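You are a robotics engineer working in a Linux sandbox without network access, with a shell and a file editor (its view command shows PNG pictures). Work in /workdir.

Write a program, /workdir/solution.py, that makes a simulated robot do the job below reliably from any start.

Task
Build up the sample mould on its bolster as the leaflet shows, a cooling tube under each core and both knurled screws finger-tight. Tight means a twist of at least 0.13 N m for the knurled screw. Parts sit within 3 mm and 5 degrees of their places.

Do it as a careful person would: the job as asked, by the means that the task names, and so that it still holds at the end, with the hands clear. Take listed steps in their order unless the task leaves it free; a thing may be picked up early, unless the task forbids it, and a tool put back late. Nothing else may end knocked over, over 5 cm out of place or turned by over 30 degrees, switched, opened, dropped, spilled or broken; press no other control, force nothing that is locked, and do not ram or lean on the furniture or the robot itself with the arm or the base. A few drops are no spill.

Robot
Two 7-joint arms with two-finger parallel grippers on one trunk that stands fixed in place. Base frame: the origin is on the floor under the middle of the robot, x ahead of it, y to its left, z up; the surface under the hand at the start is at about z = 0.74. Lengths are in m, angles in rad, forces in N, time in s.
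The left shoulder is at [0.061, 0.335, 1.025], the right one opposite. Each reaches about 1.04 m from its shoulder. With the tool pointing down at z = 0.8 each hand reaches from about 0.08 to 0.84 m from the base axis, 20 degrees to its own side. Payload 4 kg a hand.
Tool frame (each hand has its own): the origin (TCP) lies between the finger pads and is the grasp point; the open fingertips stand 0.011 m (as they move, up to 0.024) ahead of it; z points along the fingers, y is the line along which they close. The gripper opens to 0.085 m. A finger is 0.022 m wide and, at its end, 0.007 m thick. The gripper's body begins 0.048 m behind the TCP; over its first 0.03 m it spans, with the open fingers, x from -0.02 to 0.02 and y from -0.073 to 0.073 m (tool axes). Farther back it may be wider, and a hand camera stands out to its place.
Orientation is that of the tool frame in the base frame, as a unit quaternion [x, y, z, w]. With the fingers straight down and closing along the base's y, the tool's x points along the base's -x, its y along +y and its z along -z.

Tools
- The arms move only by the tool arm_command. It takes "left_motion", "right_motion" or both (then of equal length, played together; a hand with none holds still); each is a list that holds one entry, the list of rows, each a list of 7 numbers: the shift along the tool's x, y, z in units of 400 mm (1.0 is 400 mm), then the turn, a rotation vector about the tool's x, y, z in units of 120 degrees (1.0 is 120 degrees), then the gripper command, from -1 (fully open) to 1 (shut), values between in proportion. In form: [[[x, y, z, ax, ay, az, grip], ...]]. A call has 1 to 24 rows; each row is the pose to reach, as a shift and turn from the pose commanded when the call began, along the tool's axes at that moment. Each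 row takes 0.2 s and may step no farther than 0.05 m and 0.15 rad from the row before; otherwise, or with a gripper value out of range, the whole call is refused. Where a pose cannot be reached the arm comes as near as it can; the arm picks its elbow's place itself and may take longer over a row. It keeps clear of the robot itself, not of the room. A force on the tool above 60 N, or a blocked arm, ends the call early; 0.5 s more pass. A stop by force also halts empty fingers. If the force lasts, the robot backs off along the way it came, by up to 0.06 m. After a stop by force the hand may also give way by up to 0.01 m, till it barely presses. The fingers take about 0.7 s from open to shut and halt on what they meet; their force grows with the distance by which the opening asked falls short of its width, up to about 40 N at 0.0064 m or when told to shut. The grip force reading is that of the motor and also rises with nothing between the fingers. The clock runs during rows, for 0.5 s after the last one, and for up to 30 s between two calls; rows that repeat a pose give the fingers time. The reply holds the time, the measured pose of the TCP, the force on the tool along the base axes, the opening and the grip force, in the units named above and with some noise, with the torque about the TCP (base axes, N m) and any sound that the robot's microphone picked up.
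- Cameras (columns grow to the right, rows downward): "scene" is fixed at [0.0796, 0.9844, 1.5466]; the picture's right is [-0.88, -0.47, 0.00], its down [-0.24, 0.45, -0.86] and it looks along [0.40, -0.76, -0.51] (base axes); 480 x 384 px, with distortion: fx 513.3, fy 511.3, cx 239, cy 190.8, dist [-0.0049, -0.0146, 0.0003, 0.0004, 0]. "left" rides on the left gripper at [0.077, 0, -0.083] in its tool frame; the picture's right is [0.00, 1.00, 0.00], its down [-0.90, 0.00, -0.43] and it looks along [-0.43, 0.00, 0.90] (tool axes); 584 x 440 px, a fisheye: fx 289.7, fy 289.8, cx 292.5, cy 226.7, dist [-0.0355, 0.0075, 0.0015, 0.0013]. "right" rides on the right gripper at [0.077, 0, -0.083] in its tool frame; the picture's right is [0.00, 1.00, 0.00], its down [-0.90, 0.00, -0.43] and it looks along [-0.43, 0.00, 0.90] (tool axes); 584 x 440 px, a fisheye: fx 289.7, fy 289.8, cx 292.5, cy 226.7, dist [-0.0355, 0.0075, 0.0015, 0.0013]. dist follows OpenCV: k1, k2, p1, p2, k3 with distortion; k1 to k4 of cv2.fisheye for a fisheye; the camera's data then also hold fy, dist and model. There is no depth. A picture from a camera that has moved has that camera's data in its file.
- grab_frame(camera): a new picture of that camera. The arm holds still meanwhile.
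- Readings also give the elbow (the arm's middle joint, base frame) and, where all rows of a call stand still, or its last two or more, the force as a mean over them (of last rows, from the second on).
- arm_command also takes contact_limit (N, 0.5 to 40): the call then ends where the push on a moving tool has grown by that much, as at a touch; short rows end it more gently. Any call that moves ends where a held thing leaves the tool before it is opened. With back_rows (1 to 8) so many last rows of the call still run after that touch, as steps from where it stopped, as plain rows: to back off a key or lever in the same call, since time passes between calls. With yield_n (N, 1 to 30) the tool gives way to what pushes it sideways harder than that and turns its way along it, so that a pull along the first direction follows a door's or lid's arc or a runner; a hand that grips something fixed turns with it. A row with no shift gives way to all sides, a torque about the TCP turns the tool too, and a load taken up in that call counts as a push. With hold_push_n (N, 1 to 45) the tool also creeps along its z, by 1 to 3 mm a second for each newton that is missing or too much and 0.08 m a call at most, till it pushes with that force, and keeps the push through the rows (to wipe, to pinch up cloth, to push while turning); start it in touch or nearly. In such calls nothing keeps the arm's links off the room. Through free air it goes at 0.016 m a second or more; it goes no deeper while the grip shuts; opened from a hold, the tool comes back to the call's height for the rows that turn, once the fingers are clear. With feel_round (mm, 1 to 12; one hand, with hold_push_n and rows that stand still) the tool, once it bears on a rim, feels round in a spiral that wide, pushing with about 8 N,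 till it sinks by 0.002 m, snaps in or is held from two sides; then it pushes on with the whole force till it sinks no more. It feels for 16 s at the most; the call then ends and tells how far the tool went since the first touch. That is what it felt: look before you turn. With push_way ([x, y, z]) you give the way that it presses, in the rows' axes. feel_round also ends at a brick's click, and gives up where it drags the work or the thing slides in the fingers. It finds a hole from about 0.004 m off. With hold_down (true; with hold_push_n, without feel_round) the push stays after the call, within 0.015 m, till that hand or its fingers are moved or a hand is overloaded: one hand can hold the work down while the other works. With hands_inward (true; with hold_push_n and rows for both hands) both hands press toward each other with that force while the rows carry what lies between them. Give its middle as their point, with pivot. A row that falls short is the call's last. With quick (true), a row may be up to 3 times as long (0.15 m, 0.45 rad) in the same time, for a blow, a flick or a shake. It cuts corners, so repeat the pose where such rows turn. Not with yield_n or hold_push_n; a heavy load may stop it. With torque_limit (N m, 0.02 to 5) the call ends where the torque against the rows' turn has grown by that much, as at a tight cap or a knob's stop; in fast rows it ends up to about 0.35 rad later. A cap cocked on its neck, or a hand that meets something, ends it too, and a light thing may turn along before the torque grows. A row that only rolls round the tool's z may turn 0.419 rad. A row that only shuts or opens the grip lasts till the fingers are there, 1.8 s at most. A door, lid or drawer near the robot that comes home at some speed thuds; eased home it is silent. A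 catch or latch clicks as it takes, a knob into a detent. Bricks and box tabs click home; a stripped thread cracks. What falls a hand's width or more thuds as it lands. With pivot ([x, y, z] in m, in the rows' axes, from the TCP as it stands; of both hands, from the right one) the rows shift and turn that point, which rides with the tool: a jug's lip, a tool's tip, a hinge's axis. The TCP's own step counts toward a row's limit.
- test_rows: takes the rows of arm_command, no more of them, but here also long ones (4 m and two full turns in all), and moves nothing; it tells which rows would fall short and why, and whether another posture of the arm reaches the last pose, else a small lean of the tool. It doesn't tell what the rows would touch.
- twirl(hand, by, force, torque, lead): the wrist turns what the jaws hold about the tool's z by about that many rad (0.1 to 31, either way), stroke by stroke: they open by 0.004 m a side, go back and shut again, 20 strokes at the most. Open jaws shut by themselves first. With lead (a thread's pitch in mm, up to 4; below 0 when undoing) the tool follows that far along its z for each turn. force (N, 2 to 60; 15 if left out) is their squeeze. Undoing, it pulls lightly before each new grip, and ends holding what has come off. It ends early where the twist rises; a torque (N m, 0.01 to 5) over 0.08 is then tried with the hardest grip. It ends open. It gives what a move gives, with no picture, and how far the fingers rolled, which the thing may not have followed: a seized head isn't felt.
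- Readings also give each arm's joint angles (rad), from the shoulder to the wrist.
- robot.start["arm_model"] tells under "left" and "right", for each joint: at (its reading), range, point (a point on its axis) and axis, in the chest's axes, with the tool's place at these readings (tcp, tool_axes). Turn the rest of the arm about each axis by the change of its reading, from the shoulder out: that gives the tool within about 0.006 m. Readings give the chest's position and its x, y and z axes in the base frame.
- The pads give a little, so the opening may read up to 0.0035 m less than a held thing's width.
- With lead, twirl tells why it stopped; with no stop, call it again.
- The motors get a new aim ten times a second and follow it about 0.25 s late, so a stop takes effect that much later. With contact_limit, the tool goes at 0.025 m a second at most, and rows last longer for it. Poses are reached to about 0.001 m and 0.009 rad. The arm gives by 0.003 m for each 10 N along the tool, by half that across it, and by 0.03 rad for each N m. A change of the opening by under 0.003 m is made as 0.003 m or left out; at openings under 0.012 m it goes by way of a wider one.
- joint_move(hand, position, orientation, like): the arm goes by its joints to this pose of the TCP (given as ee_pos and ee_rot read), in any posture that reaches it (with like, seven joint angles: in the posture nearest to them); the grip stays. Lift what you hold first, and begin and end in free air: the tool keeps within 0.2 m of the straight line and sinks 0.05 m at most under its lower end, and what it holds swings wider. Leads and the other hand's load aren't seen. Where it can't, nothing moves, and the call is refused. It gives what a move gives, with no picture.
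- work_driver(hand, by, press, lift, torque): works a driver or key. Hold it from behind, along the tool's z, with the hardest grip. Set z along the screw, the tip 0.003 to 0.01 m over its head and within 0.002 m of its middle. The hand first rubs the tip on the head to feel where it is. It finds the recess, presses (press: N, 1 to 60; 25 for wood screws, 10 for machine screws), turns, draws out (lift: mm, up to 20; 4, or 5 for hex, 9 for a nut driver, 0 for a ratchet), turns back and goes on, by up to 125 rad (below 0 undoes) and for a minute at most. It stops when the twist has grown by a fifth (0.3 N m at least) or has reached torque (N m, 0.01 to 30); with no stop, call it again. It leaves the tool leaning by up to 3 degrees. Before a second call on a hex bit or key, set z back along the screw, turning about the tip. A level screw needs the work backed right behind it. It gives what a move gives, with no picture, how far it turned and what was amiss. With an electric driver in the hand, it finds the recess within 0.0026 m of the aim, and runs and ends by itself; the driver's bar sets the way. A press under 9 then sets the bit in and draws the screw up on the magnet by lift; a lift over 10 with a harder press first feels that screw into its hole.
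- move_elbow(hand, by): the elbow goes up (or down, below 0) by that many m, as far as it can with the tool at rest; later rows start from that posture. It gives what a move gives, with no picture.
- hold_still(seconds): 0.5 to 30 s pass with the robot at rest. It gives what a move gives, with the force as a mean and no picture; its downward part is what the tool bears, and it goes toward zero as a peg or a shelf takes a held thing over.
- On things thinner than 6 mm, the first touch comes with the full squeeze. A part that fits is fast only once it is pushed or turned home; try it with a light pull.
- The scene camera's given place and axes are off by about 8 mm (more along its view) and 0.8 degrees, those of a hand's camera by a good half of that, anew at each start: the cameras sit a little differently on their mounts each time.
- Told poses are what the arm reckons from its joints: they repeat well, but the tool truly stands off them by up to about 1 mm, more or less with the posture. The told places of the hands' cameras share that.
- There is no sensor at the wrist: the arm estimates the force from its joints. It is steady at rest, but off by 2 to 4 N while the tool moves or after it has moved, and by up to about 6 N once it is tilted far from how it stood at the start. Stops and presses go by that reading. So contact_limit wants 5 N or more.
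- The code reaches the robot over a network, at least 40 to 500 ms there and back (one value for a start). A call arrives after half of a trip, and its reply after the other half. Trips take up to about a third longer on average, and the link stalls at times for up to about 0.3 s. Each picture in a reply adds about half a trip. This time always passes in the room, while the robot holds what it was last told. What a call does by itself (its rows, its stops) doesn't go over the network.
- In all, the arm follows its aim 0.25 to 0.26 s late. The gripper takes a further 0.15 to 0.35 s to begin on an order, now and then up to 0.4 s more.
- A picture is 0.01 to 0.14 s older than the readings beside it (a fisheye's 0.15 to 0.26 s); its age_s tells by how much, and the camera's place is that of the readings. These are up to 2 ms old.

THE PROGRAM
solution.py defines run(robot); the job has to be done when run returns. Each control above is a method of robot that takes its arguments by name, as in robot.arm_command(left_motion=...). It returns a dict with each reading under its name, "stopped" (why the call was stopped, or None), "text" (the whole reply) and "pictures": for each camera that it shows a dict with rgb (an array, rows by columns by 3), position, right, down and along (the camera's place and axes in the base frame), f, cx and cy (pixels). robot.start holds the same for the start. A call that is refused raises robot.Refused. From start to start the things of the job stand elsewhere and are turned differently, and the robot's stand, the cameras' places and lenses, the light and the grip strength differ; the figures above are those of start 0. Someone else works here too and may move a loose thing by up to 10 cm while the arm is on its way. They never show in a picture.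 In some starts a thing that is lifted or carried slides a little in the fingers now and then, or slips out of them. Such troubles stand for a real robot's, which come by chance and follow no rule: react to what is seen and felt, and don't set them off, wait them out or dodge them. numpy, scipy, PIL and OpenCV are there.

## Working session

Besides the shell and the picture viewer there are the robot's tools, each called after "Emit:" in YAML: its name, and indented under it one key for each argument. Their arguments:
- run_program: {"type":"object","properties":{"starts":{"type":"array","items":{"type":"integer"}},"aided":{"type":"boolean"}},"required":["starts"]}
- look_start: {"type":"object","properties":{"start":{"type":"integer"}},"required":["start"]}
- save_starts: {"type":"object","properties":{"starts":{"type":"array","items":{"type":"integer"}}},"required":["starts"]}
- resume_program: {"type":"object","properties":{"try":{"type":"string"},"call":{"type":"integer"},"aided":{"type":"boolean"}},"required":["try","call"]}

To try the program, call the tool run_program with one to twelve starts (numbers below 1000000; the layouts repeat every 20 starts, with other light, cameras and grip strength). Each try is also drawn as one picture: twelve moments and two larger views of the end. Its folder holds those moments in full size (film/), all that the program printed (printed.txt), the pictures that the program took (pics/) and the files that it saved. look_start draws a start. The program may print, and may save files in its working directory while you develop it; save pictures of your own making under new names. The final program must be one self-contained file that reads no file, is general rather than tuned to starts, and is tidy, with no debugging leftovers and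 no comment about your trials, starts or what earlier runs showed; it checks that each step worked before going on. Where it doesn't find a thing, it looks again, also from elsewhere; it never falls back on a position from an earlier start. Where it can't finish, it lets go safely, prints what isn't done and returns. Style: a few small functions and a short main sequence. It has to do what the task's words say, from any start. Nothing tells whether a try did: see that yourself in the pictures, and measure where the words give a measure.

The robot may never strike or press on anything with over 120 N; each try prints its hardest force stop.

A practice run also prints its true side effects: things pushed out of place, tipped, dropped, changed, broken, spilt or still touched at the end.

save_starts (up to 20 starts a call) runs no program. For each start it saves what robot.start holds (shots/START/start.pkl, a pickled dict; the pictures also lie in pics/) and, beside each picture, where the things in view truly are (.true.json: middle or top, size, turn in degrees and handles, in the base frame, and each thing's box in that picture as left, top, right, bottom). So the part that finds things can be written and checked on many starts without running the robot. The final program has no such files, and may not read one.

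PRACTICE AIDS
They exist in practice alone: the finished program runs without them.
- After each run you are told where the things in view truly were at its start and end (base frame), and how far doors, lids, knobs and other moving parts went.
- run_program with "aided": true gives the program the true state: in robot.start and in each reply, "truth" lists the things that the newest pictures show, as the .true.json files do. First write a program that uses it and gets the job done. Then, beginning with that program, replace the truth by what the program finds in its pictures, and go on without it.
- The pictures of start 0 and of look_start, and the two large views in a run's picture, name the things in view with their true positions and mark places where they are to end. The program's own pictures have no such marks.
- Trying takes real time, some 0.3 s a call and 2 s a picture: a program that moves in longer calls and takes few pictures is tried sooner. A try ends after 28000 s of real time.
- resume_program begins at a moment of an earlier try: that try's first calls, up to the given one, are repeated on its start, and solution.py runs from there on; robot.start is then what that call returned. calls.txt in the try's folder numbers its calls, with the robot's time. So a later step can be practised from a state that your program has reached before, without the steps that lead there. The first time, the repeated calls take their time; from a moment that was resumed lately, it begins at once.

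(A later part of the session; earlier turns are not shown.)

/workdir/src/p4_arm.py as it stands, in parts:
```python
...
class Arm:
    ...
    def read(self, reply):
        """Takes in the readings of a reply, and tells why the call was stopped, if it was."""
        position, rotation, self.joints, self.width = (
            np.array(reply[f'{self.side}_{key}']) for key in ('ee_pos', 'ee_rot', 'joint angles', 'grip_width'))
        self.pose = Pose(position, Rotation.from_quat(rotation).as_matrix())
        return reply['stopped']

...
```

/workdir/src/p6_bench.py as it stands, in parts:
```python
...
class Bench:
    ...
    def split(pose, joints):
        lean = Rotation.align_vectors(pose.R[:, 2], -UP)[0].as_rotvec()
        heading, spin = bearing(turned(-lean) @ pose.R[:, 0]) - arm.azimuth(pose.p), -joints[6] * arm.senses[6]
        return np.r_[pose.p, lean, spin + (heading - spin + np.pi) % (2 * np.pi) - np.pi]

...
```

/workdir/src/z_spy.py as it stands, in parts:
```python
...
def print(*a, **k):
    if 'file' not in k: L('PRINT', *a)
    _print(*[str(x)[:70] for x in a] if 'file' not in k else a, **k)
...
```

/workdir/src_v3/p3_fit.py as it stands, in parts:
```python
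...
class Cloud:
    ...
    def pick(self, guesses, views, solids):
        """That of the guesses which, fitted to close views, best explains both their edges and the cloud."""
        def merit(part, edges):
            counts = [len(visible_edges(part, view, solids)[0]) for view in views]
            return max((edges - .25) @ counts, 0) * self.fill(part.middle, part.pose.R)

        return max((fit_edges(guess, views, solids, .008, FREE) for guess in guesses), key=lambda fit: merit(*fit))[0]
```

Emit:
run_program:
  starts: [300,304,311,313,316,318]
  aided: true

```text
start 300: the program ran to its end; ended at 1669 s after 709 calls; force stops 0; side effects: none; picture: runs/026_start300/film.png
truly, at the start (base frame, m): brass cooling tube middle [0.571, 0.192, 0.765], turned 74.0 degrees; mould core middle [0.651, 0.156, 0.766], turned 110.0 degrees; bronze stripper ring middle [0.654, -0.462, 0.746], turned 179.0 degrees; brass cooling tube middle [0.524, 0.056, 0.765], turned 148.0 degrees; mould core middle [0.481, -0.128, 0.766], turned 72.0 degrees; bronze stripper ring middle [0.485, -0.226, 0.746], turned -172.0 degrees; brass cooling tube middle [0.657, 0.037, 0.765], turned -143.0 degrees; mould core middle [0.712, 0.326, 0.766], turned -85.0 degrees; bronze stripper ring middle [0.557, -0.369, 0.746], turned 2.0 degrees; brass cooling tube middle [0.494, -0.004, 0.765], turned 128.0 degrees; mould core middle [0.58, 0.124, 0.766], turned -144.0 degrees; bronze stripper ring middle [0.729, -0.23, 0.746], turned 88.0 degrees; keeper bar middle [0.727, 0.102, 0.746], turned -97.0 degrees; keeper bar middle [0.669, -0.348, 0.746], turned -6.0 degrees; copper sprue puller middle [0.441, -0.318, 0.764], turned -69.0 degrees; thick guide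 pillar middle [0.437, -0.378, 0.784], turned -44.0 degrees
truly, at the end (base frame, m): mould core middle [0.584, -0.166, 0.806], turned 81.0 degrees; bronze stripper ring middle [0.656, -0.165, 0.81], turned -121.0 degrees; mould core middle [0.656, -0.073, 0.806], turned 74.0 degrees; bronze stripper ring middle [0.656, -0.073, 0.81], turned -142.0 degrees; mould core middle [0.584, -0.074, 0.806], turned -129.0 degrees; bronze stripper ring middle [0.584, -0.073, 0.81], turned 47.0 degrees; mould core middle [0.656, -0.165, 0.806], turned -180.0 degrees; bronze stripper ring middle [0.584, -0.165, 0.81], turned 119.0 degrees; keeper bar middle [0.584, -0.12, 0.798], turned -90.0 degrees; keeper bar middle [0.656, -0.119, 0.798], turned 90.0 degrees; copper sprue puller middle [0.62, -0.12, 0.792], turned -100.0 degrees; thick guide pillar middle [0.668, -0.024, 0.812], turned -44.0 degrees; thin guide pillar middle [0.572, -0.216, 0.812], turned -62.0 degrees; knurled screw middle [0.656, -0.12, 0.8], turned -81.0 degrees; knurled screw middle [0.584, -0.12, 0.8], turned -84.0 degrees
calls 709 t 1669.1 cpu 100 MB 265

start 304: the program ran to its end; ended at 1752 s after 810 calls; force stops 0; side effects: none; picture: runs/026_start304/film.png
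truly, at the start (base frame, m): brass cooling tube middle [0.441, 0.104, 0.765], turned -4.0 degrees; mould core middle [0.741, 0.248, 0.766], turned -155.0 degrees; bronze stripper ring middle [0.46, -0.365, 0.746], turned 89.0 degrees; brass cooling tube middle [0.525, 0.27, 0.765], turned 45.0 degrees; mould core middle [0.646, -0.098, 0.766], turned 121.0 degrees; bronze stripper ring middle [0.548, -0.388, 0.746], turned 174.0 degrees; brass cooling tube middle [0.663, 0.14, 0.765], turned -66.0 degrees; mould core middle [0.335, 0.269, 0.766], turned -107.0 degrees; bronze stripper ring middle [0.552, -0.529, 0.746], turned -132.0 degrees; brass cooling tube middle [0.379, 0.05, 0.765], turned -1.0 degrees; mould core middle [0.448, 0.275, 0.766], turned 7.0 degrees; bronze stripper ring middle [0.495, -0.297, 0.746], turned 78.0 degrees; keeper bar middle [0.384, -0.077, 0.746], turned 68.0 degrees; keeper bar middle [0.622, -0.311, 0.746], turned -96.0 degrees; copper sprue puller middle [0.38, -0.207, 0.764], turned 19.0 degrees; thick guide pillar middle [0.394, -0.527, 0.784], turned -174.0 degrees
truly, at the end (base frame, m): mould core middle [0.484, -0.116, 0.806], turned 145.0 degrees; bronze stripper ring middle [0.557, -0.115, 0.81], turned 134.0 degrees; mould core middle [0.556, -0.115, 0.806], turned 136.0 degrees; bronze stripper ring middle [0.484, -0.024, 0.81], turned -143.0 degrees; mould core middle [0.484, -0.024, 0.806], turned -105.0 degrees; bronze stripper ring middle [0.484, -0.116, 0.81], turned -72.0 degrees; mould core middle [0.556, -0.023, 0.806], turned -1.0 degrees; bronze stripper ring middle [0.556, -0.023, 0.81], turned 121.0 degrees; keeper bar middle [0.484, -0.07, 0.798], turned -90.0 degrees; keeper bar middle [0.556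, -0.069, 0.798], turned -90.0 degrees; copper sprue puller middle [0.52, -0.07, 0.792], turned 34.0 degrees; thick guide pillar middle [0.568, 0.026, 0.812], turned -114.0 degrees; thin guide pillar middle [0.472, -0.166, 0.812], turned -58.0 degrees; knurled screw middle [0.556, -0.07, 0.8], turned -97.0 degrees; knurled screw middle [0.484, -0.07, 0.8], turned -84.0 degrees
Setback: something has been moved
calls 810 t 1752.4 cpu 77 MB 281

start 311: the program ran to its end; ended at 2829 s after 1397 calls; force stops 0; side effects: stripper on the floor; picture: runs/026_start311/film.png
truly, at the start (base frame, m): brass cooling tube middle [0.573, 0.301, 0.765], turned 7.0 degrees; mould core middle [0.633, 0.149, 0.766], turned 60.0 degrees; bronze stripper ring middle [0.462, -0.02, 0.746], turned -163.0 degrees; brass cooling tube middle [0.508, 0.104, 0.765], turned -90.0 degrees; mould core middle [0.768, -0.028, 0.766], turned 85.0 degrees; bronze stripper ring middle [0.802, -0.329, 0.746], turned -80.0 degrees; brass cooling tube middle [0.636, 0.218, 0.765], turned -130.0 degrees; mould core middle [0.554, 0.155, 0.766], turned 166.0 degrees; bronze stripper ring middle [0.58, -0.541, 0.746], turned 27.0 degrees; brass cooling tube middle [0.448, 0.263, 0.765], turned -49.0 degrees; mould core middle [0.485, 0.378, 0.766], turned 100.0 degrees; bronze stripper ring middle [0.735, -0.373, 0.746], turned -109.0 degrees; keeper bar middle [0.715, 0.4, 0.746], turned 121.0 degrees; keeper bar middle [0.624, -0.306, 0.746], turned -91.0 degrees; copper sprue puller middle [0.497, -0.178, 0.764], turned 149.0 degrees; thick guide pillar middle [0.55, -0.274, 0.784], turned -24.0 degrees
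truly, at the end (base frame, m): mould core middle [0.656, -0.024, 0.806], turned 32.0 degrees; bronze stripper ring middle [0.657, -0.116, 0.81], turned -119.0 degrees; mould core middle [0.656, -0.116, 0.806], turned 95.0 degrees; bronze stripper ring middle [0.584, -0.024, 0.81], turned -31.0 degrees; mould core middle [0.584, -0.116, 0.806], turned 136.0 degrees; mould core middle [0.584, -0.024, 0.806], turned 77.0 degrees; bronze stripper ring middle [0.655, -0.023, 0.81], turned -60.0 degrees; keeper bar middle [0.584, -0.07, 0.798], turned 90.0 degrees; keeper bar middle [0.656, -0.07, 0.798], turned -90.0 degrees; copper sprue puller middle [0.62, -0.07, 0.792], turned 145.0 degrees; thick guide pillar middle [0.55, -0.274, 0.784], turned -24.0 degrees; thin guide pillar middle [0.444, -0.402, 0.784], turned 121.0 degrees; knurled screw middle [0.584, -0.07, 0.8], turned -172.0 degrees; knurled screw middle [0.656, -0.07, 0.8], turned 85.0 degrees
Setback: stopped in row 22 (right hand): the held thing left the tool; the comm
Setback: no stripper ring was found where it could be gripped
Setback: no stripper ring was found where it could be gripped
Setback: no stripper ring was found where it could be gripped
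Setback: no stripper ring was found where it could be gripped
Setback: no stripper ring was found where it could be gripped
Not done: stripper ring, 1 of 4 not in place
Not done: thick guide pillar, 1 of 1 not in place
Not done: thin guide pillar, 1 of 1 not in place
^^^^^^^^^^^^^^^^^^^^^^^^^^^^^
SystemError: too many surveys

calls 1397 t 2828.8 cpu 149 MB 336

start 313: the program ran to its end; ended at 2920 s after 1260 calls; force stops 0; side effects: none; picture: runs/026_start313/film.png
truly, at the start (base frame, m): brass cooling tube middle [0.63, 0.101, 0.765], turned 97.0 degrees; mould core middle [0.338, 0.222, 0.766], turned 11.0 degrees; bronze stripper ring middle [0.317, -0.153, 0.746], turned -123.0 degrees; brass cooling tube middle [0.39, 0.169, 0.765], turned -140.0 degrees; mould core middle [0.559, 0.265, 0.766], turned -123.0 degrees; bronze stripper ring middle [0.507, -0.275, 0.746], turned 80.0 degrees; mould core middle [0.486, 0.463, 0.766], turned 143.0 degrees; bronze stripper ring middle [0.459, -0.352, 0.746], turned 75.0 degrees; brass cooling tube middle [0.511, 0.311, 0.765], turned -162.0 degrees; mould core middle [0.332, 0.308, 0.766], turned 74.0 degrees; bronze stripper ring middle [0.326, -0.294, 0.746], turned -85.0 degrees; keeper bar middle [0.725, 0.324, 0.746], turned 24.0 degrees; keeper bar middle [0.585, -0.224, 0.746], turned -88.0 degrees; copper sprue puller middle [0.433, -0.012, 0.764], turned -107.0 degrees; thick guide pillar middle [0.333, -0.352, 0.784], turned -38.0 degrees; thin guide pillar middle [0.646, -0.142, 0.784], turned 65.0 degrees
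truly, at the end (base frame, m): mould core middle [0.484, -0.016, 0.806], turned -2.0 degrees; bronze stripper ring middle [0.484, -0.017, 0.81], turned -31.0 degrees; mould core middle [0.556, -0.016, 0.806], turned -163.0 degrees; bronze stripper ring middle [0.556, -0.017, 0.81], turned 120.0 degrees; mould core middle [0.556, 0.076, 0.806], turned 104.0 degrees; bronze stripper ring middle [0.556, 0.075, 0.81], turned 120.0 degrees; mould core middle [0.484, 0.076, 0.806], turned 75.0 degrees; bronze stripper ring middle [0.485, 0.076, 0.81], turned -71.0 degrees; keeper bar middle [0.556, 0.03, 0.798], turned -90.0 degrees; keeper bar middle [0.484, 0.03, 0.798], turned -90.0 degrees; copper sprue puller middle [0.52, 0.03, 0.792], turned -135.0 degrees; thick guide pillar middle [0.568, 0.126, 0.812], turned 113.0 degrees; thin guide pillar middle [0.472, -0.066, 0.812], turned 80.0 degrees; knurled screw middle [0.484, 0.03, 0.8], turned -102.0 degrees; knurled screw middle [0.556, 0.03, 0.8], turned -100.0 degrees
Setback: the core is not in the fingers
Setback: the core is not in the fingers
Setback: the knurled screw is not in the fingers
Setback: the knurled screw is not in the fingers
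Setback: stopped in row 1 (right hand): the held thing left the tool; the comma
Setback: the thick guide pillar is not in the fingers
calls 1260 t 2920.0 cpu 173 MB 342

start 316: the program ran to its end; ended at 2200 s after 873 calls; force stops 0; side effects: none; picture: runs/026_start316/film.png
truly, at the start (base frame, m): brass cooling tube middle [0.549, 0.244, 0.765], turned 125.0 degrees; mould core middle [0.576, 0.166, 0.766], turned -16.0 degrees; bronze stripper ring middle [0.585, -0.33, 0.746], turned 104.0 degrees; brass cooling tube middle [0.446, 0.23, 0.746], turned -76.0 degrees; mould core middle [0.477, 0.195, 0.766], turned -52.0 degrees; bronze stripper ring middle [0.28, -0.23, 0.746], turned 26.0 degrees; brass cooling tube middle [0.662, 0.287, 0.765], turned 114.0 degrees; mould core middle [0.281, 0.269, 0.766], turned 79.0 degrees; bronze stripper ring middle [0.482, -0.302, 0.746], turned -85.0 degrees; brass cooling tube middle [0.617, 0.236, 0.765], turned -103.0 degrees; mould core middle [0.288, 0.175, 0.766], turned -11.0 degrees; bronze stripper ring middle [0.468, -0.393, 0.746], turned 164.0 degrees; keeper bar middle [0.329, 0.045, 0.746], turned -82.0 degrees; keeper bar middle [0.493, -0.221, 0.746], turned 3.0 degrees; copper sprue puller middle [0.304, -0.156, 0.764], turned 174.0 degrees; thick guide pillar middle [0.474, -0.465, 0.784], turned 153.0 degrees
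truly, at the end (base frame, m): mould core middle [0.506, 0.026, 0.806], turned -32.0 degrees; bronze stripper ring middle [0.506, -0.066, 0.81], turned 150.0 degrees; mould core middle [0.506, -0.066, 0.806], turned -79.0 degrees; bronze stripper ring middle [0.435, -0.066, 0.81], turned 87.0 degrees; mould core middle [0.434, 0.026, 0.806], turned 93.0 degrees; bronze stripper ring middle [0.506, 0.026, 0.81], turned -39.0 degrees; mould core middle [0.434, -0.066, 0.806], turned -71.0 degrees; bronze stripper ring middle [0.434, 0.025, 0.81], turned -121.0 degrees; keeper bar middle [0.434, -0.02, 0.798], turned -90.0 degrees; keeper bar middle [0.506, -0.02, 0.798], turned 90.0 degrees; copper sprue puller middle [0.47, -0.02, 0.792], turned -173.0 degrees; thick guide pillar middle [0.518, 0.076, 0.812], turned -147.0 degrees; thin guide pillar middle [0.422, -0.116, 0.812], turned -166.0 degrees; knurled screw middle [0.434, -0.02, 0.8], turned -36.0 degrees; knurled screw middle [0.506, -0.02, 0.8], turned -97.0 degrees
Setback: the knurled screw is not in the fingers
calls 873 t 2199.3 cpu 89 MB 291

start 318: the program ran to its end; ended at 1799 s after 791 calls; force stops 0; side effects: none; picture: runs/026_start318/film.png
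truly, at the start (base frame, m): brass cooling tube middle [0.403, 0.103, 0.765], turned -147.0 degrees; mould core middle [0.574, 0.133, 0.766], turned -121.0 degrees; bronze stripper ring middle [0.384, -0.096, 0.746], turned 25.0 degrees; brass cooling tube middle [0.386, 0.062, 0.765], turned -138.0 degrees; mould core middle [0.511, 0.224, 0.766], turned -56.0 degrees; bronze stripper ring middle [0.475, -0.489, 0.746], turned -38.0 degrees; brass cooling tube middle [0.457, 0.166, 0.765], turned -4.0 degrees; mould core middle [0.51, 0.109, 0.766], turned 1.0 degrees; bronze stripper ring middle [0.6, -0.41, 0.746], turned -22.0 degrees; brass cooling tube middle [0.378, -0.019, 0.765], turned 79.0 degrees; mould core middle [0.336, 0.039, 0.766], turned -30.0 degrees; bronze stripper ring middle [0.344, -0.54, 0.746], turned -87.0 degrees; keeper bar middle [0.494, 0.419, 0.746], turned -14.0 degrees; keeper bar middle [0.572, -0.297, 0.746], turned -17.0 degrees; copper sprue puller middle [0.329, -0.402, 0.764], turned 4.0 degrees; thick guide pillar middle [0.386, -0.193, 0.784], turned -52.0 degrees
truly, at the end (base frame, m): mould core middle [0.484, -0.024, 0.806], turned -149.0 degrees; bronze stripper ring middle [0.484, -0.116, 0.81], turned 39.0 degrees; mould core middle [0.556, -0.024, 0.806], turned -73.0 degrees; bronze stripper ring middle [0.556, -0.117, 0.81], turned 22.0 degrees; mould core middle [0.556, -0.116, 0.806], turned -14.0 degrees; bronze stripper ring middle [0.556, -0.024, 0.81], turned 37.0 degrees; mould core middle [0.484, -0.116, 0.806], turned -59.0 degrees; bronze stripper ring middle [0.484, -0.024, 0.81], turned -10.0 degrees; keeper bar middle [0.484, -0.069, 0.798], turned -90.0 degrees; keeper bar middle [0.556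, -0.07, 0.798], turned 90.0 degrees; copper sprue puller middle [0.52, -0.07, 0.792], turned 32.0 degrees; thick guide pillar middle [0.568, 0.026, 0.812], turned -52.0 degrees; thin guide pillar middle [0.472, -0.166, 0.812], turned -128.0 degrees; knurled screw middle [0.556, -0.07, 0.8], turned -47.0 degrees; knurled screw middle [0.484, -0.07, 0.8], turned 72.0 degrees
Setback: the knurled screw is not in the fingers
calls 790 t 1799.1 cpu 105 MB 263
```

```bash
cd /workdir; grep -h -B4 -A3 "Setback: stopped in row 22" runs/026_start311/log.txt | cut -c1-170; python - <<'EOF'
import glob,re,numpy as np
for d in sorted(glob.glob('/workdir/runs/01[89]_start*')+glob.glob('/workdir/runs/02[146]_start*')):
    L=open(d+'/log.txt').read().split('\n'); pick=None
    for i,l in enumerate(L):
        if 'PICK' in l: pick=l
        if 'left the tool' in l and 'PRINT' not in l:
            name=pick.split('PICK ')[1].split()[0]; p0=np.array(eval(re.search(r'at (\[.*?\])',pick)[1])); p=np.array(eval(re.search(r'(\[[-\d., ]+\]) F',l)[1]))
            f=next((m for m in L[i:i+14] if 'stray' in m and f'{name} at' in m and '-> []' in m),None)
            q=np.array(eval(re.search(r'at (\[.*?\])',f)[1])) if f else None
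            print(d.split('start')[1],name,'carried',round(np.hypot(*(p-p0)[:2])),'z',round(p[2]),'went',None if q is None else (round(np.hypot(*(q-p)[:2])),re.search(r'lean (\d+)',f)[1]),end=' | ')
EOF
```

```text
[606 1530s] inspect ring shift [0.0, -0.2, 0.0] lean 0 [0.81, 0.81] err [0.9, -1.1, 0.0] tilt 0
[606 1530s] PICK ring right cost 0.36 at [580.9, -542.1, 764.1] tilt 0 head -15.0 -> [656.8, -116.4, 828.1] 0 45.0 w 40.0
[609 1541s]     arm_command r {'contact_limit': 8} [580.9, -541.9, 763.7] F [-1.0, 0.4, -1.3] w 0.0504 | 
[613 1551s]     arm_command r {} [648.1, -163.7, 871.9] F [1.3, -1.1, -0.7] w 0.0032 | stopped in row 22 (right hand): the held thing left the tool; the commanded pose is
[613 1551s] PRINT Setback: stopped in row 22 (right hand): the held thing left the tool; the commanded pose is now the measured one
[614 1552s]         heard: thud
[615 1554s]         heard: thud
[626 1570s] peaks []
18 core carried 0 z 859 went (93, '95') | 18 keeper carried 230 z 871 went (83, '27') | 18 screw carried 1 z 869 went None | 118 tube carried 1 z 869 went (41, '92') | 118 keeper carried 27 z 872 went (11, '0') | 118 screw carried 241 z 893 went (106, '90') | 118 screw carried 81 z 881 went (67, '178') | 118 ring carried 1 z 851 went (23, '0') | 106 screw carried 111 z 877 went (110, '178') | 106 ring carried 0 z 838 went (1, '0') | 106 ring carried 0 z 861 went (71, '0') | 107 screw carried 282 z 891 went (339, '90') | 107 screw carried 1 z 873 went (51, '90') | 108 tube carried 320 z 899 went (216, '92') | 108 tube carried 0 z 899 went (34, '92') | 108 tube carried 320 z 841 went (8, '71') | 108 ring carried 0 z 873 went (22, '0') | 311 ring carried 384 z 872 went None | 313 core carried 1 z 866 went (4, '0') | 313 screw carried 192 z 842 went (23, '0') | 313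 screw carried 1 z 831 went (38, '90') | 313 ring carried 6 z 873 went (9, '0') | 313 thick carried 0 z 881 went (6, '0') | 318 screw carried 1 z 850 went (64, '90') | 
```

```bash
cd /workdir && cat build.sh && ./build.sh && wc -l solution.py && grep -n -i "spy\|truth\|debug\|open(\|pickle\|imwrite" solution.py; python -c "import ast;ast.parse(open('solution.py').read())"; tail -80 solution.py
```

```text
#!/bin/bash
cd /workdir; out=solution.py; : > $out
first=1; for f in src/p[0-9]_*.py; do [ $first = 1 ] || printf '\n\n' >> $out; first=0; cat $f >> $out; done
for x in "$@"; do cat src/z_$x.py >> $out; done
python -c "import ast;ast.parse(open('solution.py').read())" && wc -l $out
1665 solution.py
1665 solution.py

def install(bench, name):
    """Brings a part of the kind into a free seat, or a step nearer to it; true once all are filled."""
    for seat in bench.free_seats(name)[:1]:
        move = next_move(bench, seat)
        shift(bench, move)
        if move.seats:
            confirm(bench, seat)
    return not bench.free_seats(name)


def twirl(bench, screw):
    """Takes the screw by its head and turns it onward; true if its twist tells that it is tight."""
    head = screw.at(.019 + fingertip(screw.kind.width))
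    arm = min(bench.arms, key=lambda arm: np.linalg.norm(head - arm.shoulder))
    reach_for(bench, arm, Pose(head + arm.bias, facing(arm.azimuth(head))), screw.kind.width + .008)
    report = arm.call('twirl', hand=arm.side, by=31, force=15, torque=TWIST, lead=1.5) or ''
    let_go(bench, arm)
    slip = re.search(r'([\d.]+) N m', report)
    return float(slip[1]) >= LEAST_TWIST if slip else 'twist' in report


def tighten(bench, screw):
    """Twirls a screw that stands in its hole until it is tight, and sees that it is down."""
    tight = any(twirl(bench, screw) for _ in range(6))
    bench.top_views = look_again(bench, bench.top_views)
    bench.seated.remove(screw)
    down = sits(bench, screw.raised(-THREAD), bench.top_views)
    bench.seated.append(screw.raised(-THREAD) if tight and down else screw)
    if not (tight and down):
        raise Trouble('a knurled screw did not get tight')
    bench.tightened += 1
    return True


def get_ready(bench, robot):
    """Finds the bolster, calibrates the cameras on it and surveys the bench; if need be, from elsewhere."""
    for eye in [None, *np.array([(x, y, 1.15) for y, x in product((.1, -.1, .3, -.3), (.65, .5))])]:
        try:
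            bench.bolster = find_bolster(bench, robot, eye)
            measure_bolster(bench)
            bench.overview = survey(bench)
            bench.top_views = look_at_bolster(bench)
            return
        except SETBACKS as trouble:
            print('Setback:', trouble)
    raise Trouble('the bench could not be surveyed')


def withdraw(bench):
    """Leaves both hands empty and clear of the work."""
    for arm, step in product(bench.arms, (free_hand, park)):
        try:
            step(bench, arm)
        except Trouble as trouble:
            print(f'The {arm.side} hand may not be clear:', trouble)


def report(bench):
    """Prints what is not done."""
    for name, kind in KINDS.items():
        if missing := len(kind.seats) - sum(part.name == name for part in bench.seated):
            print(f'Not done: {kind.title}, {missing} of {len(kind.seats)} not in place')
    if bench.tightened < len(ROWS):
        print(f'Not done: knurled screw, {len(ROWS) - bench.tightened} of {len(ROWS)} not tight')


def run(robot):
    bench = Bench(robot)
    try:
        get_ready(bench, robot)
        for name, kind in KINDS.items():
            persist(bench, partial(install, bench, name), kind.title)
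            for screw in [part for part in bench.seated if part.name == name == 'screw']:
                persist(bench, partial(tighten, bench, screw), kind.title)
    except Trouble as trouble:
        print('Stopped:', trouble)
    finally:
        withdraw(bench)
        report(bench)
```

Emit:
run_program:
  starts: [400,403,406,409,412]

```text
start 400: the program ran to its end; ended at 1772 s after 736 calls; force stops 0; side effects: none; picture: runs/027_start400/film.png
truly, at the start (base frame, m): brass cooling tube middle [0.571, 0.192, 0.765], turned 74.0 degrees; mould core middle [0.651, 0.155, 0.766], turned 110.0 degrees; bronze stripper ring middle [0.654, -0.462, 0.746], turned 179.0 degrees; brass cooling tube middle [0.525, 0.056, 0.765], turned 148.0 degrees; mould core middle [0.481, -0.128, 0.766], turned 72.0 degrees; bronze stripper ring middle [0.485, -0.226, 0.746], turned -172.0 degrees; brass cooling tube middle [0.657, 0.037, 0.765], turned -144.0 degrees; mould core middle [0.712, 0.326, 0.766], turned -85.0 degrees; bronze stripper ring middle [0.557, -0.369, 0.746], turned 2.0 degrees; brass cooling tube middle [0.494, -0.005, 0.765], turned 128.0 degrees; mould core middle [0.58, 0.124, 0.766], turned -144.0 degrees; bronze stripper ring middle [0.729, -0.23, 0.746], turned 88.0 degrees; keeper bar middle [0.727, 0.102, 0.746], turned -97.0 degrees; keeper bar middle [0.669, -0.349, 0.746], turned -6.0 degrees; copper sprue puller middle [0.441, -0.318, 0.764], turned -69.0 degrees; thick guide pillar middle [0.437, -0.378, 0.784], turned -44.0 degrees
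truly, at the end (base frame, m): mould core middle [0.584, -0.166, 0.806], turned 80.0 degrees; bronze stripper ring middle [0.656, -0.073, 0.81], turned -121.0 degrees; mould core middle [0.656, -0.074, 0.806], turned 75.0 degrees; bronze stripper ring middle [0.584, -0.074, 0.81], turned -151.0 degrees; mould core middle [0.584, -0.074, 0.806], turned -130.0 degrees; bronze stripper ring middle [0.656, -0.166, 0.81], turned 47.0 degrees; mould core middle [0.656, -0.166, 0.806], turned 172.0 degrees; bronze stripper ring middle [0.584, -0.166, 0.81], turned 119.0 degrees; keeper bar middle [0.584, -0.12, 0.798], turned -90.0 degrees; keeper bar middle [0.656, -0.119, 0.798], turned 90.0 degrees; copper sprue puller middle [0.62, -0.12, 0.792], turned -104.0 degrees; thick guide pillar middle [0.668, -0.024, 0.812], turned -44.0 degrees; thin guide pillar middle [0.572, -0.216, 0.812], turned -62.0 degrees; knurled screw middle [0.656, -0.12, 0.8], turned -139.0 degrees; knurled screw middle [0.584, -0.12, 0.8], turned -91.0 degrees
Setback: the stripper ring is not in the fingers

start 403: the program ran to its end; ended at 4185 s after 1813 calls; force stops 0; side effects: none; picture: runs/027_start403/film.png
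truly, at the start (base frame, m): brass cooling tube middle [0.722, 0.202, 0.765], turned 72.0 degrees; mould core middle [0.733, 0.004, 0.766], turned 84.0 degrees; bronze stripper ring middle [0.637, -0.384, 0.746], turned -111.0 degrees; brass cooling tube middle [0.617, 0.326, 0.765], turned 52.0 degrees; mould core middle [0.492, -0.006, 0.766], turned 118.0 degrees; bronze stripper ring middle [0.704, -0.46, 0.746], turned -14.0 degrees; brass cooling tube middle [0.784, 0.31, 0.765], turned -79.0 degrees; mould core middle [0.548, 0.379, 0.766], turned -46.0 degrees; bronze stripper ring middle [0.522, -0.128, 0.746], turned -9.0 degrees; brass cooling tube middle [0.612, 0.204, 0.765], turned -174.0 degrees; mould core middle [0.7, 0.253, 0.766], turned -107.0 degrees; bronze stripper ring middle [0.595, -0.261, 0.746], turned -62.0 degrees; keeper bar middle [0.62, 0.15, 0.746], turned 2.0 degrees; keeper bar middle [0.442, -0.158, 0.746], turned 75.0 degrees; copper sprue puller middle [0.434, -0.445, 0.764], turned -116.0 degrees; thick guide pillar middle [0.476, -0.588, 0.784], turned 74.0 degrees
truly, at the end (base frame, m): mould core middle [0.656, -0.024, 0.806], turned 70.0 degrees; bronze stripper ring middle [0.656, -0.116, 0.81], turned -66.0 degrees; mould core middle [0.656, -0.116, 0.806], turned 104.0 degrees; bronze stripper ring middle [0.656, -0.024, 0.81], turned 84.0 degrees; mould core middle [0.584, -0.024, 0.806], turned -76.0 degrees; bronze stripper ring middle [0.584, -0.116, 0.81], turned 52.0 degrees; mould core middle [0.584, -0.116, 0.806], turned -137.0 degrees; bronze stripper ring middle [0.584, -0.024, 0.81], turned -17.0 degrees; keeper bar middle [0.584, -0.07, 0.798], turned -91.0 degrees; keeper bar middle [0.656,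 -0.07, 0.798], turned 90.0 degrees; copper sprue puller middle [0.62, -0.07, 0.792], turned -80.0 degrees; thick guide pillar middle [0.668, 0.026, 0.812], turned 149.0 degrees; thin guide pillar middle [0.572, -0.166, 0.812], turned 41.0 degrees; knurled screw middle [0.584, -0.07, 0.8], turned -38.0 degrees; knurled screw middle [0.656, -0.07, 0.8], turned 83.0 degrees
Setback: stopped in row 16 (left hand): the held thing left the tool; the commanded pose is now the measured one
Setback: no cooling tube was found where it could be gripped
Setback: no cooling tube was found where it could be gripped
Setback: stopped in row 5 (left hand): the held thing left the tool; the commanded pose is now the measured one
Setback: stopped in row 24 (left hand): the held thing left the tool; the commanded pose is now the measured one
Setback: stopped in row 7 (left hand): the held thing left the tool; the commanded pose is now the measured one
Setback: no cooling tube was found where it could be gripped
Setback: no cooling tube was found where it could be gripped
Setback: no cooling tube was found where it could be gripped
Setback: no cooling tube was found where it could be gripped
Setback: the cooling tube is not in the fingers
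Setback: the knurled screw is not in the fingers
Setback: something has been moved
Setback: something has been moved
Setback: something has been moved
Setback: stopped in row 7 (right hand): the held thing left the tool; the commanded pose is now the measured one

start 406: the program ran to its end; ended at 1934 s after 748 calls; force stops 0; side effects: none; picture: runs/027_start406/film.png
truly, at the start (base frame, m): brass cooling tube middle [0.468, 0.205, 0.765], turned -73.0 degrees; mould core middle [0.581, 0.339, 0.766], turned -92.0 degrees; bronze stripper ring middle [0.388, -0.007, 0.746], turned -143.0 degrees; brass cooling tube middle [0.341, 0.36, 0.765], turned 46.0 degrees; mould core middle [0.355, 0.174, 0.766], turned 57.0 degrees; bronze stripper ring middle [0.331, -0.148, 0.746], turned 108.0 degrees; brass cooling tube middle [0.682, 0.056, 0.765], turned -158.0 degrees; mould core middle [0.635, 0.12, 0.766], turned 168.0 degrees; bronze stripper ring middle [0.473, -0.337, 0.746], turned -103.0 degrees; brass cooling tube middle [0.63, 0.247, 0.765], turned -64.0 degrees; mould core middle [0.409, 0.109, 0.766], turned 126.0 degrees; bronze stripper ring middle [0.712, -0.362, 0.746], turned 148.0 degrees; keeper bar middle [0.607, 0.465, 0.746], turned 14.0 degrees; keeper bar middle [0.56, -0.224, 0.746], turned 127.0 degrees; copper sprue puller middle [0.456, -0.431, 0.764], turned 56.0 degrees; thick guide pillar middle [0.488, -0.481, 0.784], turned 98.0 degrees
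truly, at the end (base frame, m): mould core middle [0.556, 0.076, 0.806], turned -122.0 degrees; bronze stripper ring middle [0.484, 0.076, 0.81], turned -173.0 degrees; mould core middle [0.484, 0.076, 0.806], turned 55.0 degrees; bronze stripper ring middle [0.484, -0.017, 0.81], turned -178.0 degrees; mould core middle [0.556, -0.016, 0.806], turned 148.0 degrees; bronze stripper ring middle [0.557, 0.076, 0.81], turned -60.0 degrees; mould core middle [0.484, -0.016, 0.806], turned 61.0 degrees; bronze stripper ring middle [0.556, -0.016, 0.81], turned -167.0 degrees; keeper bar middle [0.556, 0.03, 0.798], turned -90.0 degrees; keeper bar middle [0.484, 0.03, 0.798], turned -90.0 degrees; copper sprue puller middle [0.52, 0.03, 0.792], turned 97.0 degrees; thick guide pillar middle [0.568, 0.126, 0.812], turned -156.0 degrees; thin guide pillar middle [0.472, -0.066, 0.812], turned 56.0 degrees; knurled screw middle [0.484, 0.03, 0.8], turned 101.0 degrees; knurled screw middle [0.556, 0.03, 0.8], turned -93.0 degrees
Setback: the core is not in the fingers

start 409: the program ran to its end; ended at 2028 s after 749 calls; force stops 0; side effects: none; picture: runs/027_start409/film.png
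truly, at the start (base frame, m): brass cooling tube middle [0.429, 0.032, 0.765], turned 176.0 degrees; mould core middle [0.565, 0.211, 0.766], turned -40.0 degrees; bronze stripper ring middle [0.385, -0.376, 0.746], turned -98.0 degrees; brass cooling tube middle [0.445, 0.372, 0.765], turned -74.0 degrees; mould core middle [0.698, -0.016, 0.766], turned -125.0 degrees; bronze stripper ring middle [0.43, -0.613, 0.746], turned -103.0 degrees; brass cooling tube middle [0.668, 0.118, 0.765], turned 140.0 degrees; mould core middle [0.693, 0.218, 0.766], turned 77.0 degrees; bronze stripper ring middle [0.648, -0.429, 0.746], turned 35.0 degrees; brass cooling tube middle [0.397, 0.118, 0.765], turned 25.0 degrees; mould core middle [0.602, 0.384, 0.766], turned -163.0 degrees; bronze stripper ring middle [0.701, -0.522, 0.746], turned 167.0 degrees; keeper bar middle [0.571, 0.105, 0.746], turned 1.0 degrees; keeper bar middle [0.576, -0.331, 0.746], turned -175.0 degrees; copper sprue puller middle [0.381, -0.27, 0.764], turned -75.0 degrees; thick guide pillar middle [0.714, -0.415, 0.784], turned 27.0 degrees
truly, at the end (base frame, m): mould core middle [0.606, -0.166, 0.806], turned -70.0 degrees; bronze stripper ring middle [0.534, -0.166, 0.81], turned -38.0 degrees; mould core middle [0.606, -0.074, 0.806], turned -121.0 degrees; bronze stripper ring middle [0.534, -0.074, 0.81], turned -30.0 degrees; mould core middle [0.534, -0.166, 0.806], turned 44.0 degrees; bronze stripper ring middle [0.606, -0.166, 0.81], turned 91.0 degrees; mould core middle [0.534, -0.074, 0.806], turned 148.0 degrees; bronze stripper ring middle [0.606, -0.074, 0.81], turned -133.0 degrees; keeper bar middle [0.534, -0.12, 0.798], turned -90.0 degrees; keeper bar middle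 [0.606, -0.12, 0.798], turned -90.0 degrees; copper sprue puller middle [0.57, -0.12, 0.792], turned -78.0 degrees; thick guide pillar middle [0.618, -0.024, 0.812], turned 58.0 degrees; thin guide pillar middle [0.522, -0.216, 0.812], turned -105.0 degrees; knurled screw middle [0.534, -0.12, 0.8], turned -13.0 degrees; knurled screw middle [0.606, -0.12, 0.8], turned -88.0 degrees

start 412: the program ran to its end; ended at 1931 s after 871 calls; force stops 0; side effects: none; picture: runs/027_start412/film.png
truly, at the start (base frame, m): brass cooling tube middle [0.773, 0.064, 0.765], turned -160.0 degrees; mould core middle [0.638, 0.269, 0.766], turned -135.0 degrees; bronze stripper ring middle [0.798, -0.379, 0.746], turned -98.0 degrees; brass cooling tube middle [0.581, 0.267, 0.765], turned 70.0 degrees; mould core middle [0.624, 0.363, 0.766], turned -102.0 degrees; bronze stripper ring middle [0.616, -0.29, 0.746], turned -67.0 degrees; brass cooling tube middle [0.487, 0.102, 0.765], turned -139.0 degrees; mould core middle [0.55, 0.12, 0.766], turned 102.0 degrees; bronze stripper ring middle [0.485, -0.076, 0.746], turned -16.0 degrees; brass cooling tube middle [0.859, 0.202, 0.765], turned 74.0 degrees; mould core middle [0.464, 0.254, 0.766], turned -130.0 degrees; bronze stripper ring middle [0.724, -0.296, 0.746], turned -45.0 degrees; keeper bar middle [0.703, 0.286, 0.746], turned -87.0 degrees; keeper bar middle [0.706, -0.159, 0.746], turned 20.0 degrees; copper sprue puller middle [0.514, 0.035, 0.764], turned -8.0 degrees; thick guide pillar middle [0.648, -0.429, 0.784], turned 20.0 degrees
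truly, at the end (base frame, m): mould core middle [0.706, -0.016, 0.806], turned -155.0 degrees; bronze stripper ring middle [0.634, 0.077, 0.81], turned -55.0 degrees; mould core middle [0.706, 0.076, 0.806], turned -134.0 degrees; bronze stripper ring middle [0.634, -0.016, 0.81], turned -24.0 degrees; mould core middle [0.634, -0.016, 0.806], turned 167.0 degrees; bronze stripper ring middle [0.706, 0.076, 0.81], turned -1.0 degrees; mould core middle [0.634, 0.076, 0.806], turned -145.0 degrees; bronze stripper ring middle [0.706, -0.015, 0.81], turned 0.0 degrees; keeper bar middle [0.706, 0.03, 0.798], turned 90.0 degrees; keeper bar middle [0.634, 0.03, 0.798], turned 90.0 degrees; copper sprue puller middle [0.67, 0.03, 0.792], turned -34.0 degrees; thick guide pillar middle [0.718, 0.126, 0.812], turned 36.0 degrees; thin guide pillar middle [0.622, -0.066, 0.812], turned 6.0 degrees; knurled screw middle [0.706, 0.03, 0.8], turned -99.0 degrees; knurled screw middle [0.634, 0.03, 0.8], turned -107.0 degrees
Setback: the bolster was not found
Setback: the core does not sit in its place
Setback: the fingers met something on their way down
```

View /workdir/runs/027_start403/film.png

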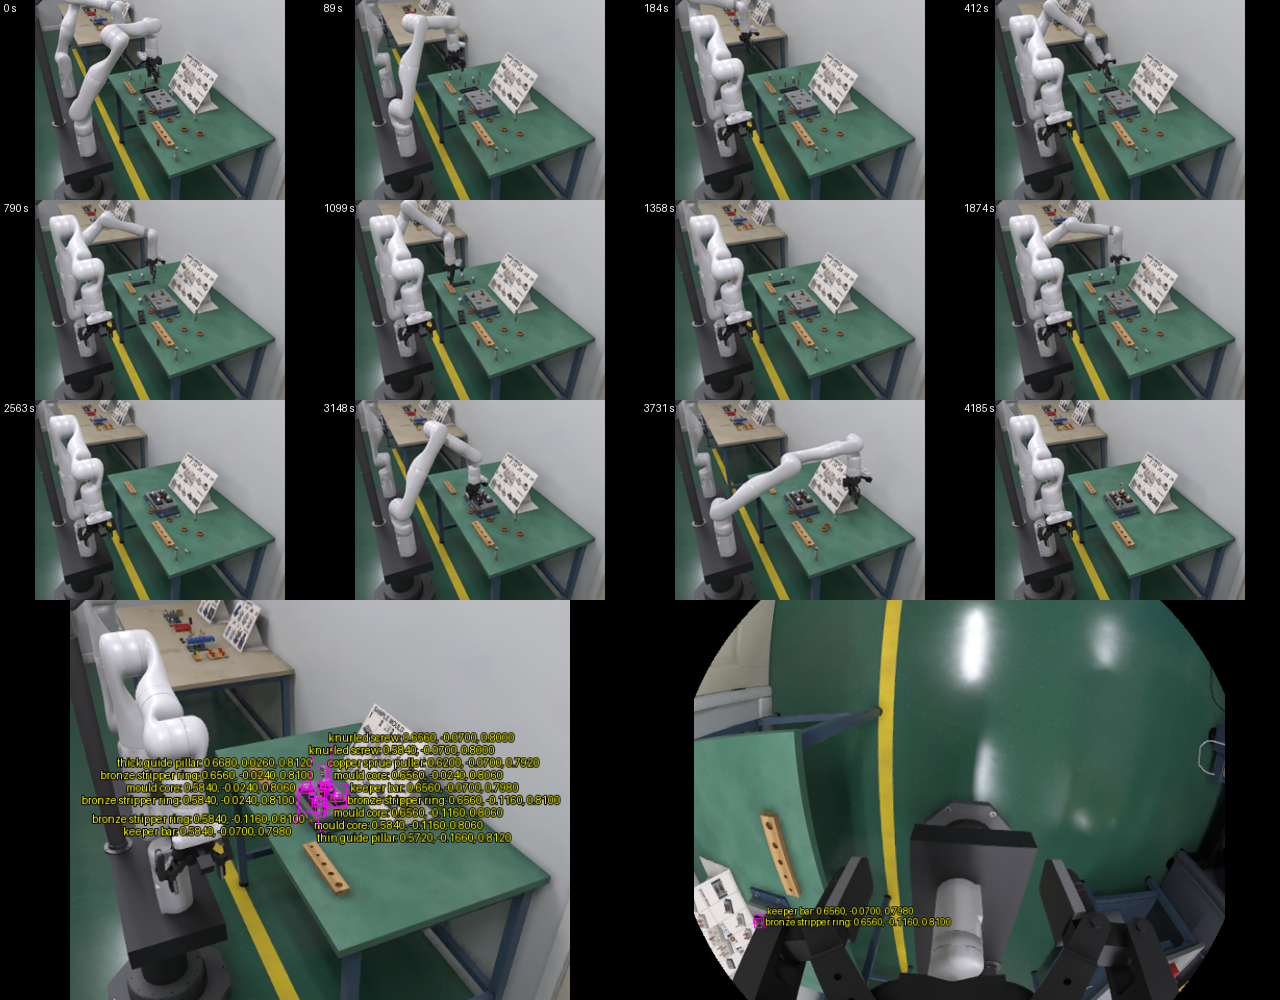

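```bash
cd /workdir && ls runs/027_start403 && ls runs/027_start403/film && ls runs/027_start403/pics | wc -l && for s in 400 403 406 409 412; do echo == $s; grep -n -i twirl runs/027_start$s/calls.txt | cut -c1-260; done
```

```text
calls.txt
film
film.png
pics
printed.txt
solution.py
00_0s.png
01_89s.png
02_184s.png
03_412s.png
04_790s.png
05_1099s.png
06_1358s.png
07_1874s.png
08_2563s.png
09_3148s.png
10_3731s.png
11_4185s.png
832
== 400
496:496 1068.2 s twirl
503:503 1145.7 s twirl
519:519 1235.2 s twirl
527:527 1314.1 s twirl
== 403
1498:1498 3383.7 s twirl
1505:1505 3456.1 s twirl
1521:1521 3543.7 s twirl
1529:1529 3607.2 s twirl
== 406
528:528 1216.6 s twirl
537:537 1292.8 s twirl
553:553 1389.7 s twirl
562:562 1457.9 s twirl
== 409
521:521 1269.5 s twirl
529:529 1347.0 s twirl
545:545 1435.1 s twirl
554:554 1521.9 s twirl
563:563 1607.9 s twirl
570:570 1652.0 s twirl
== 412
645:645 1283.3 s twirl
652:652 1354.9 s twirl
668:668 1438.6 s twirl
676:676 1508.3 s twirl
```

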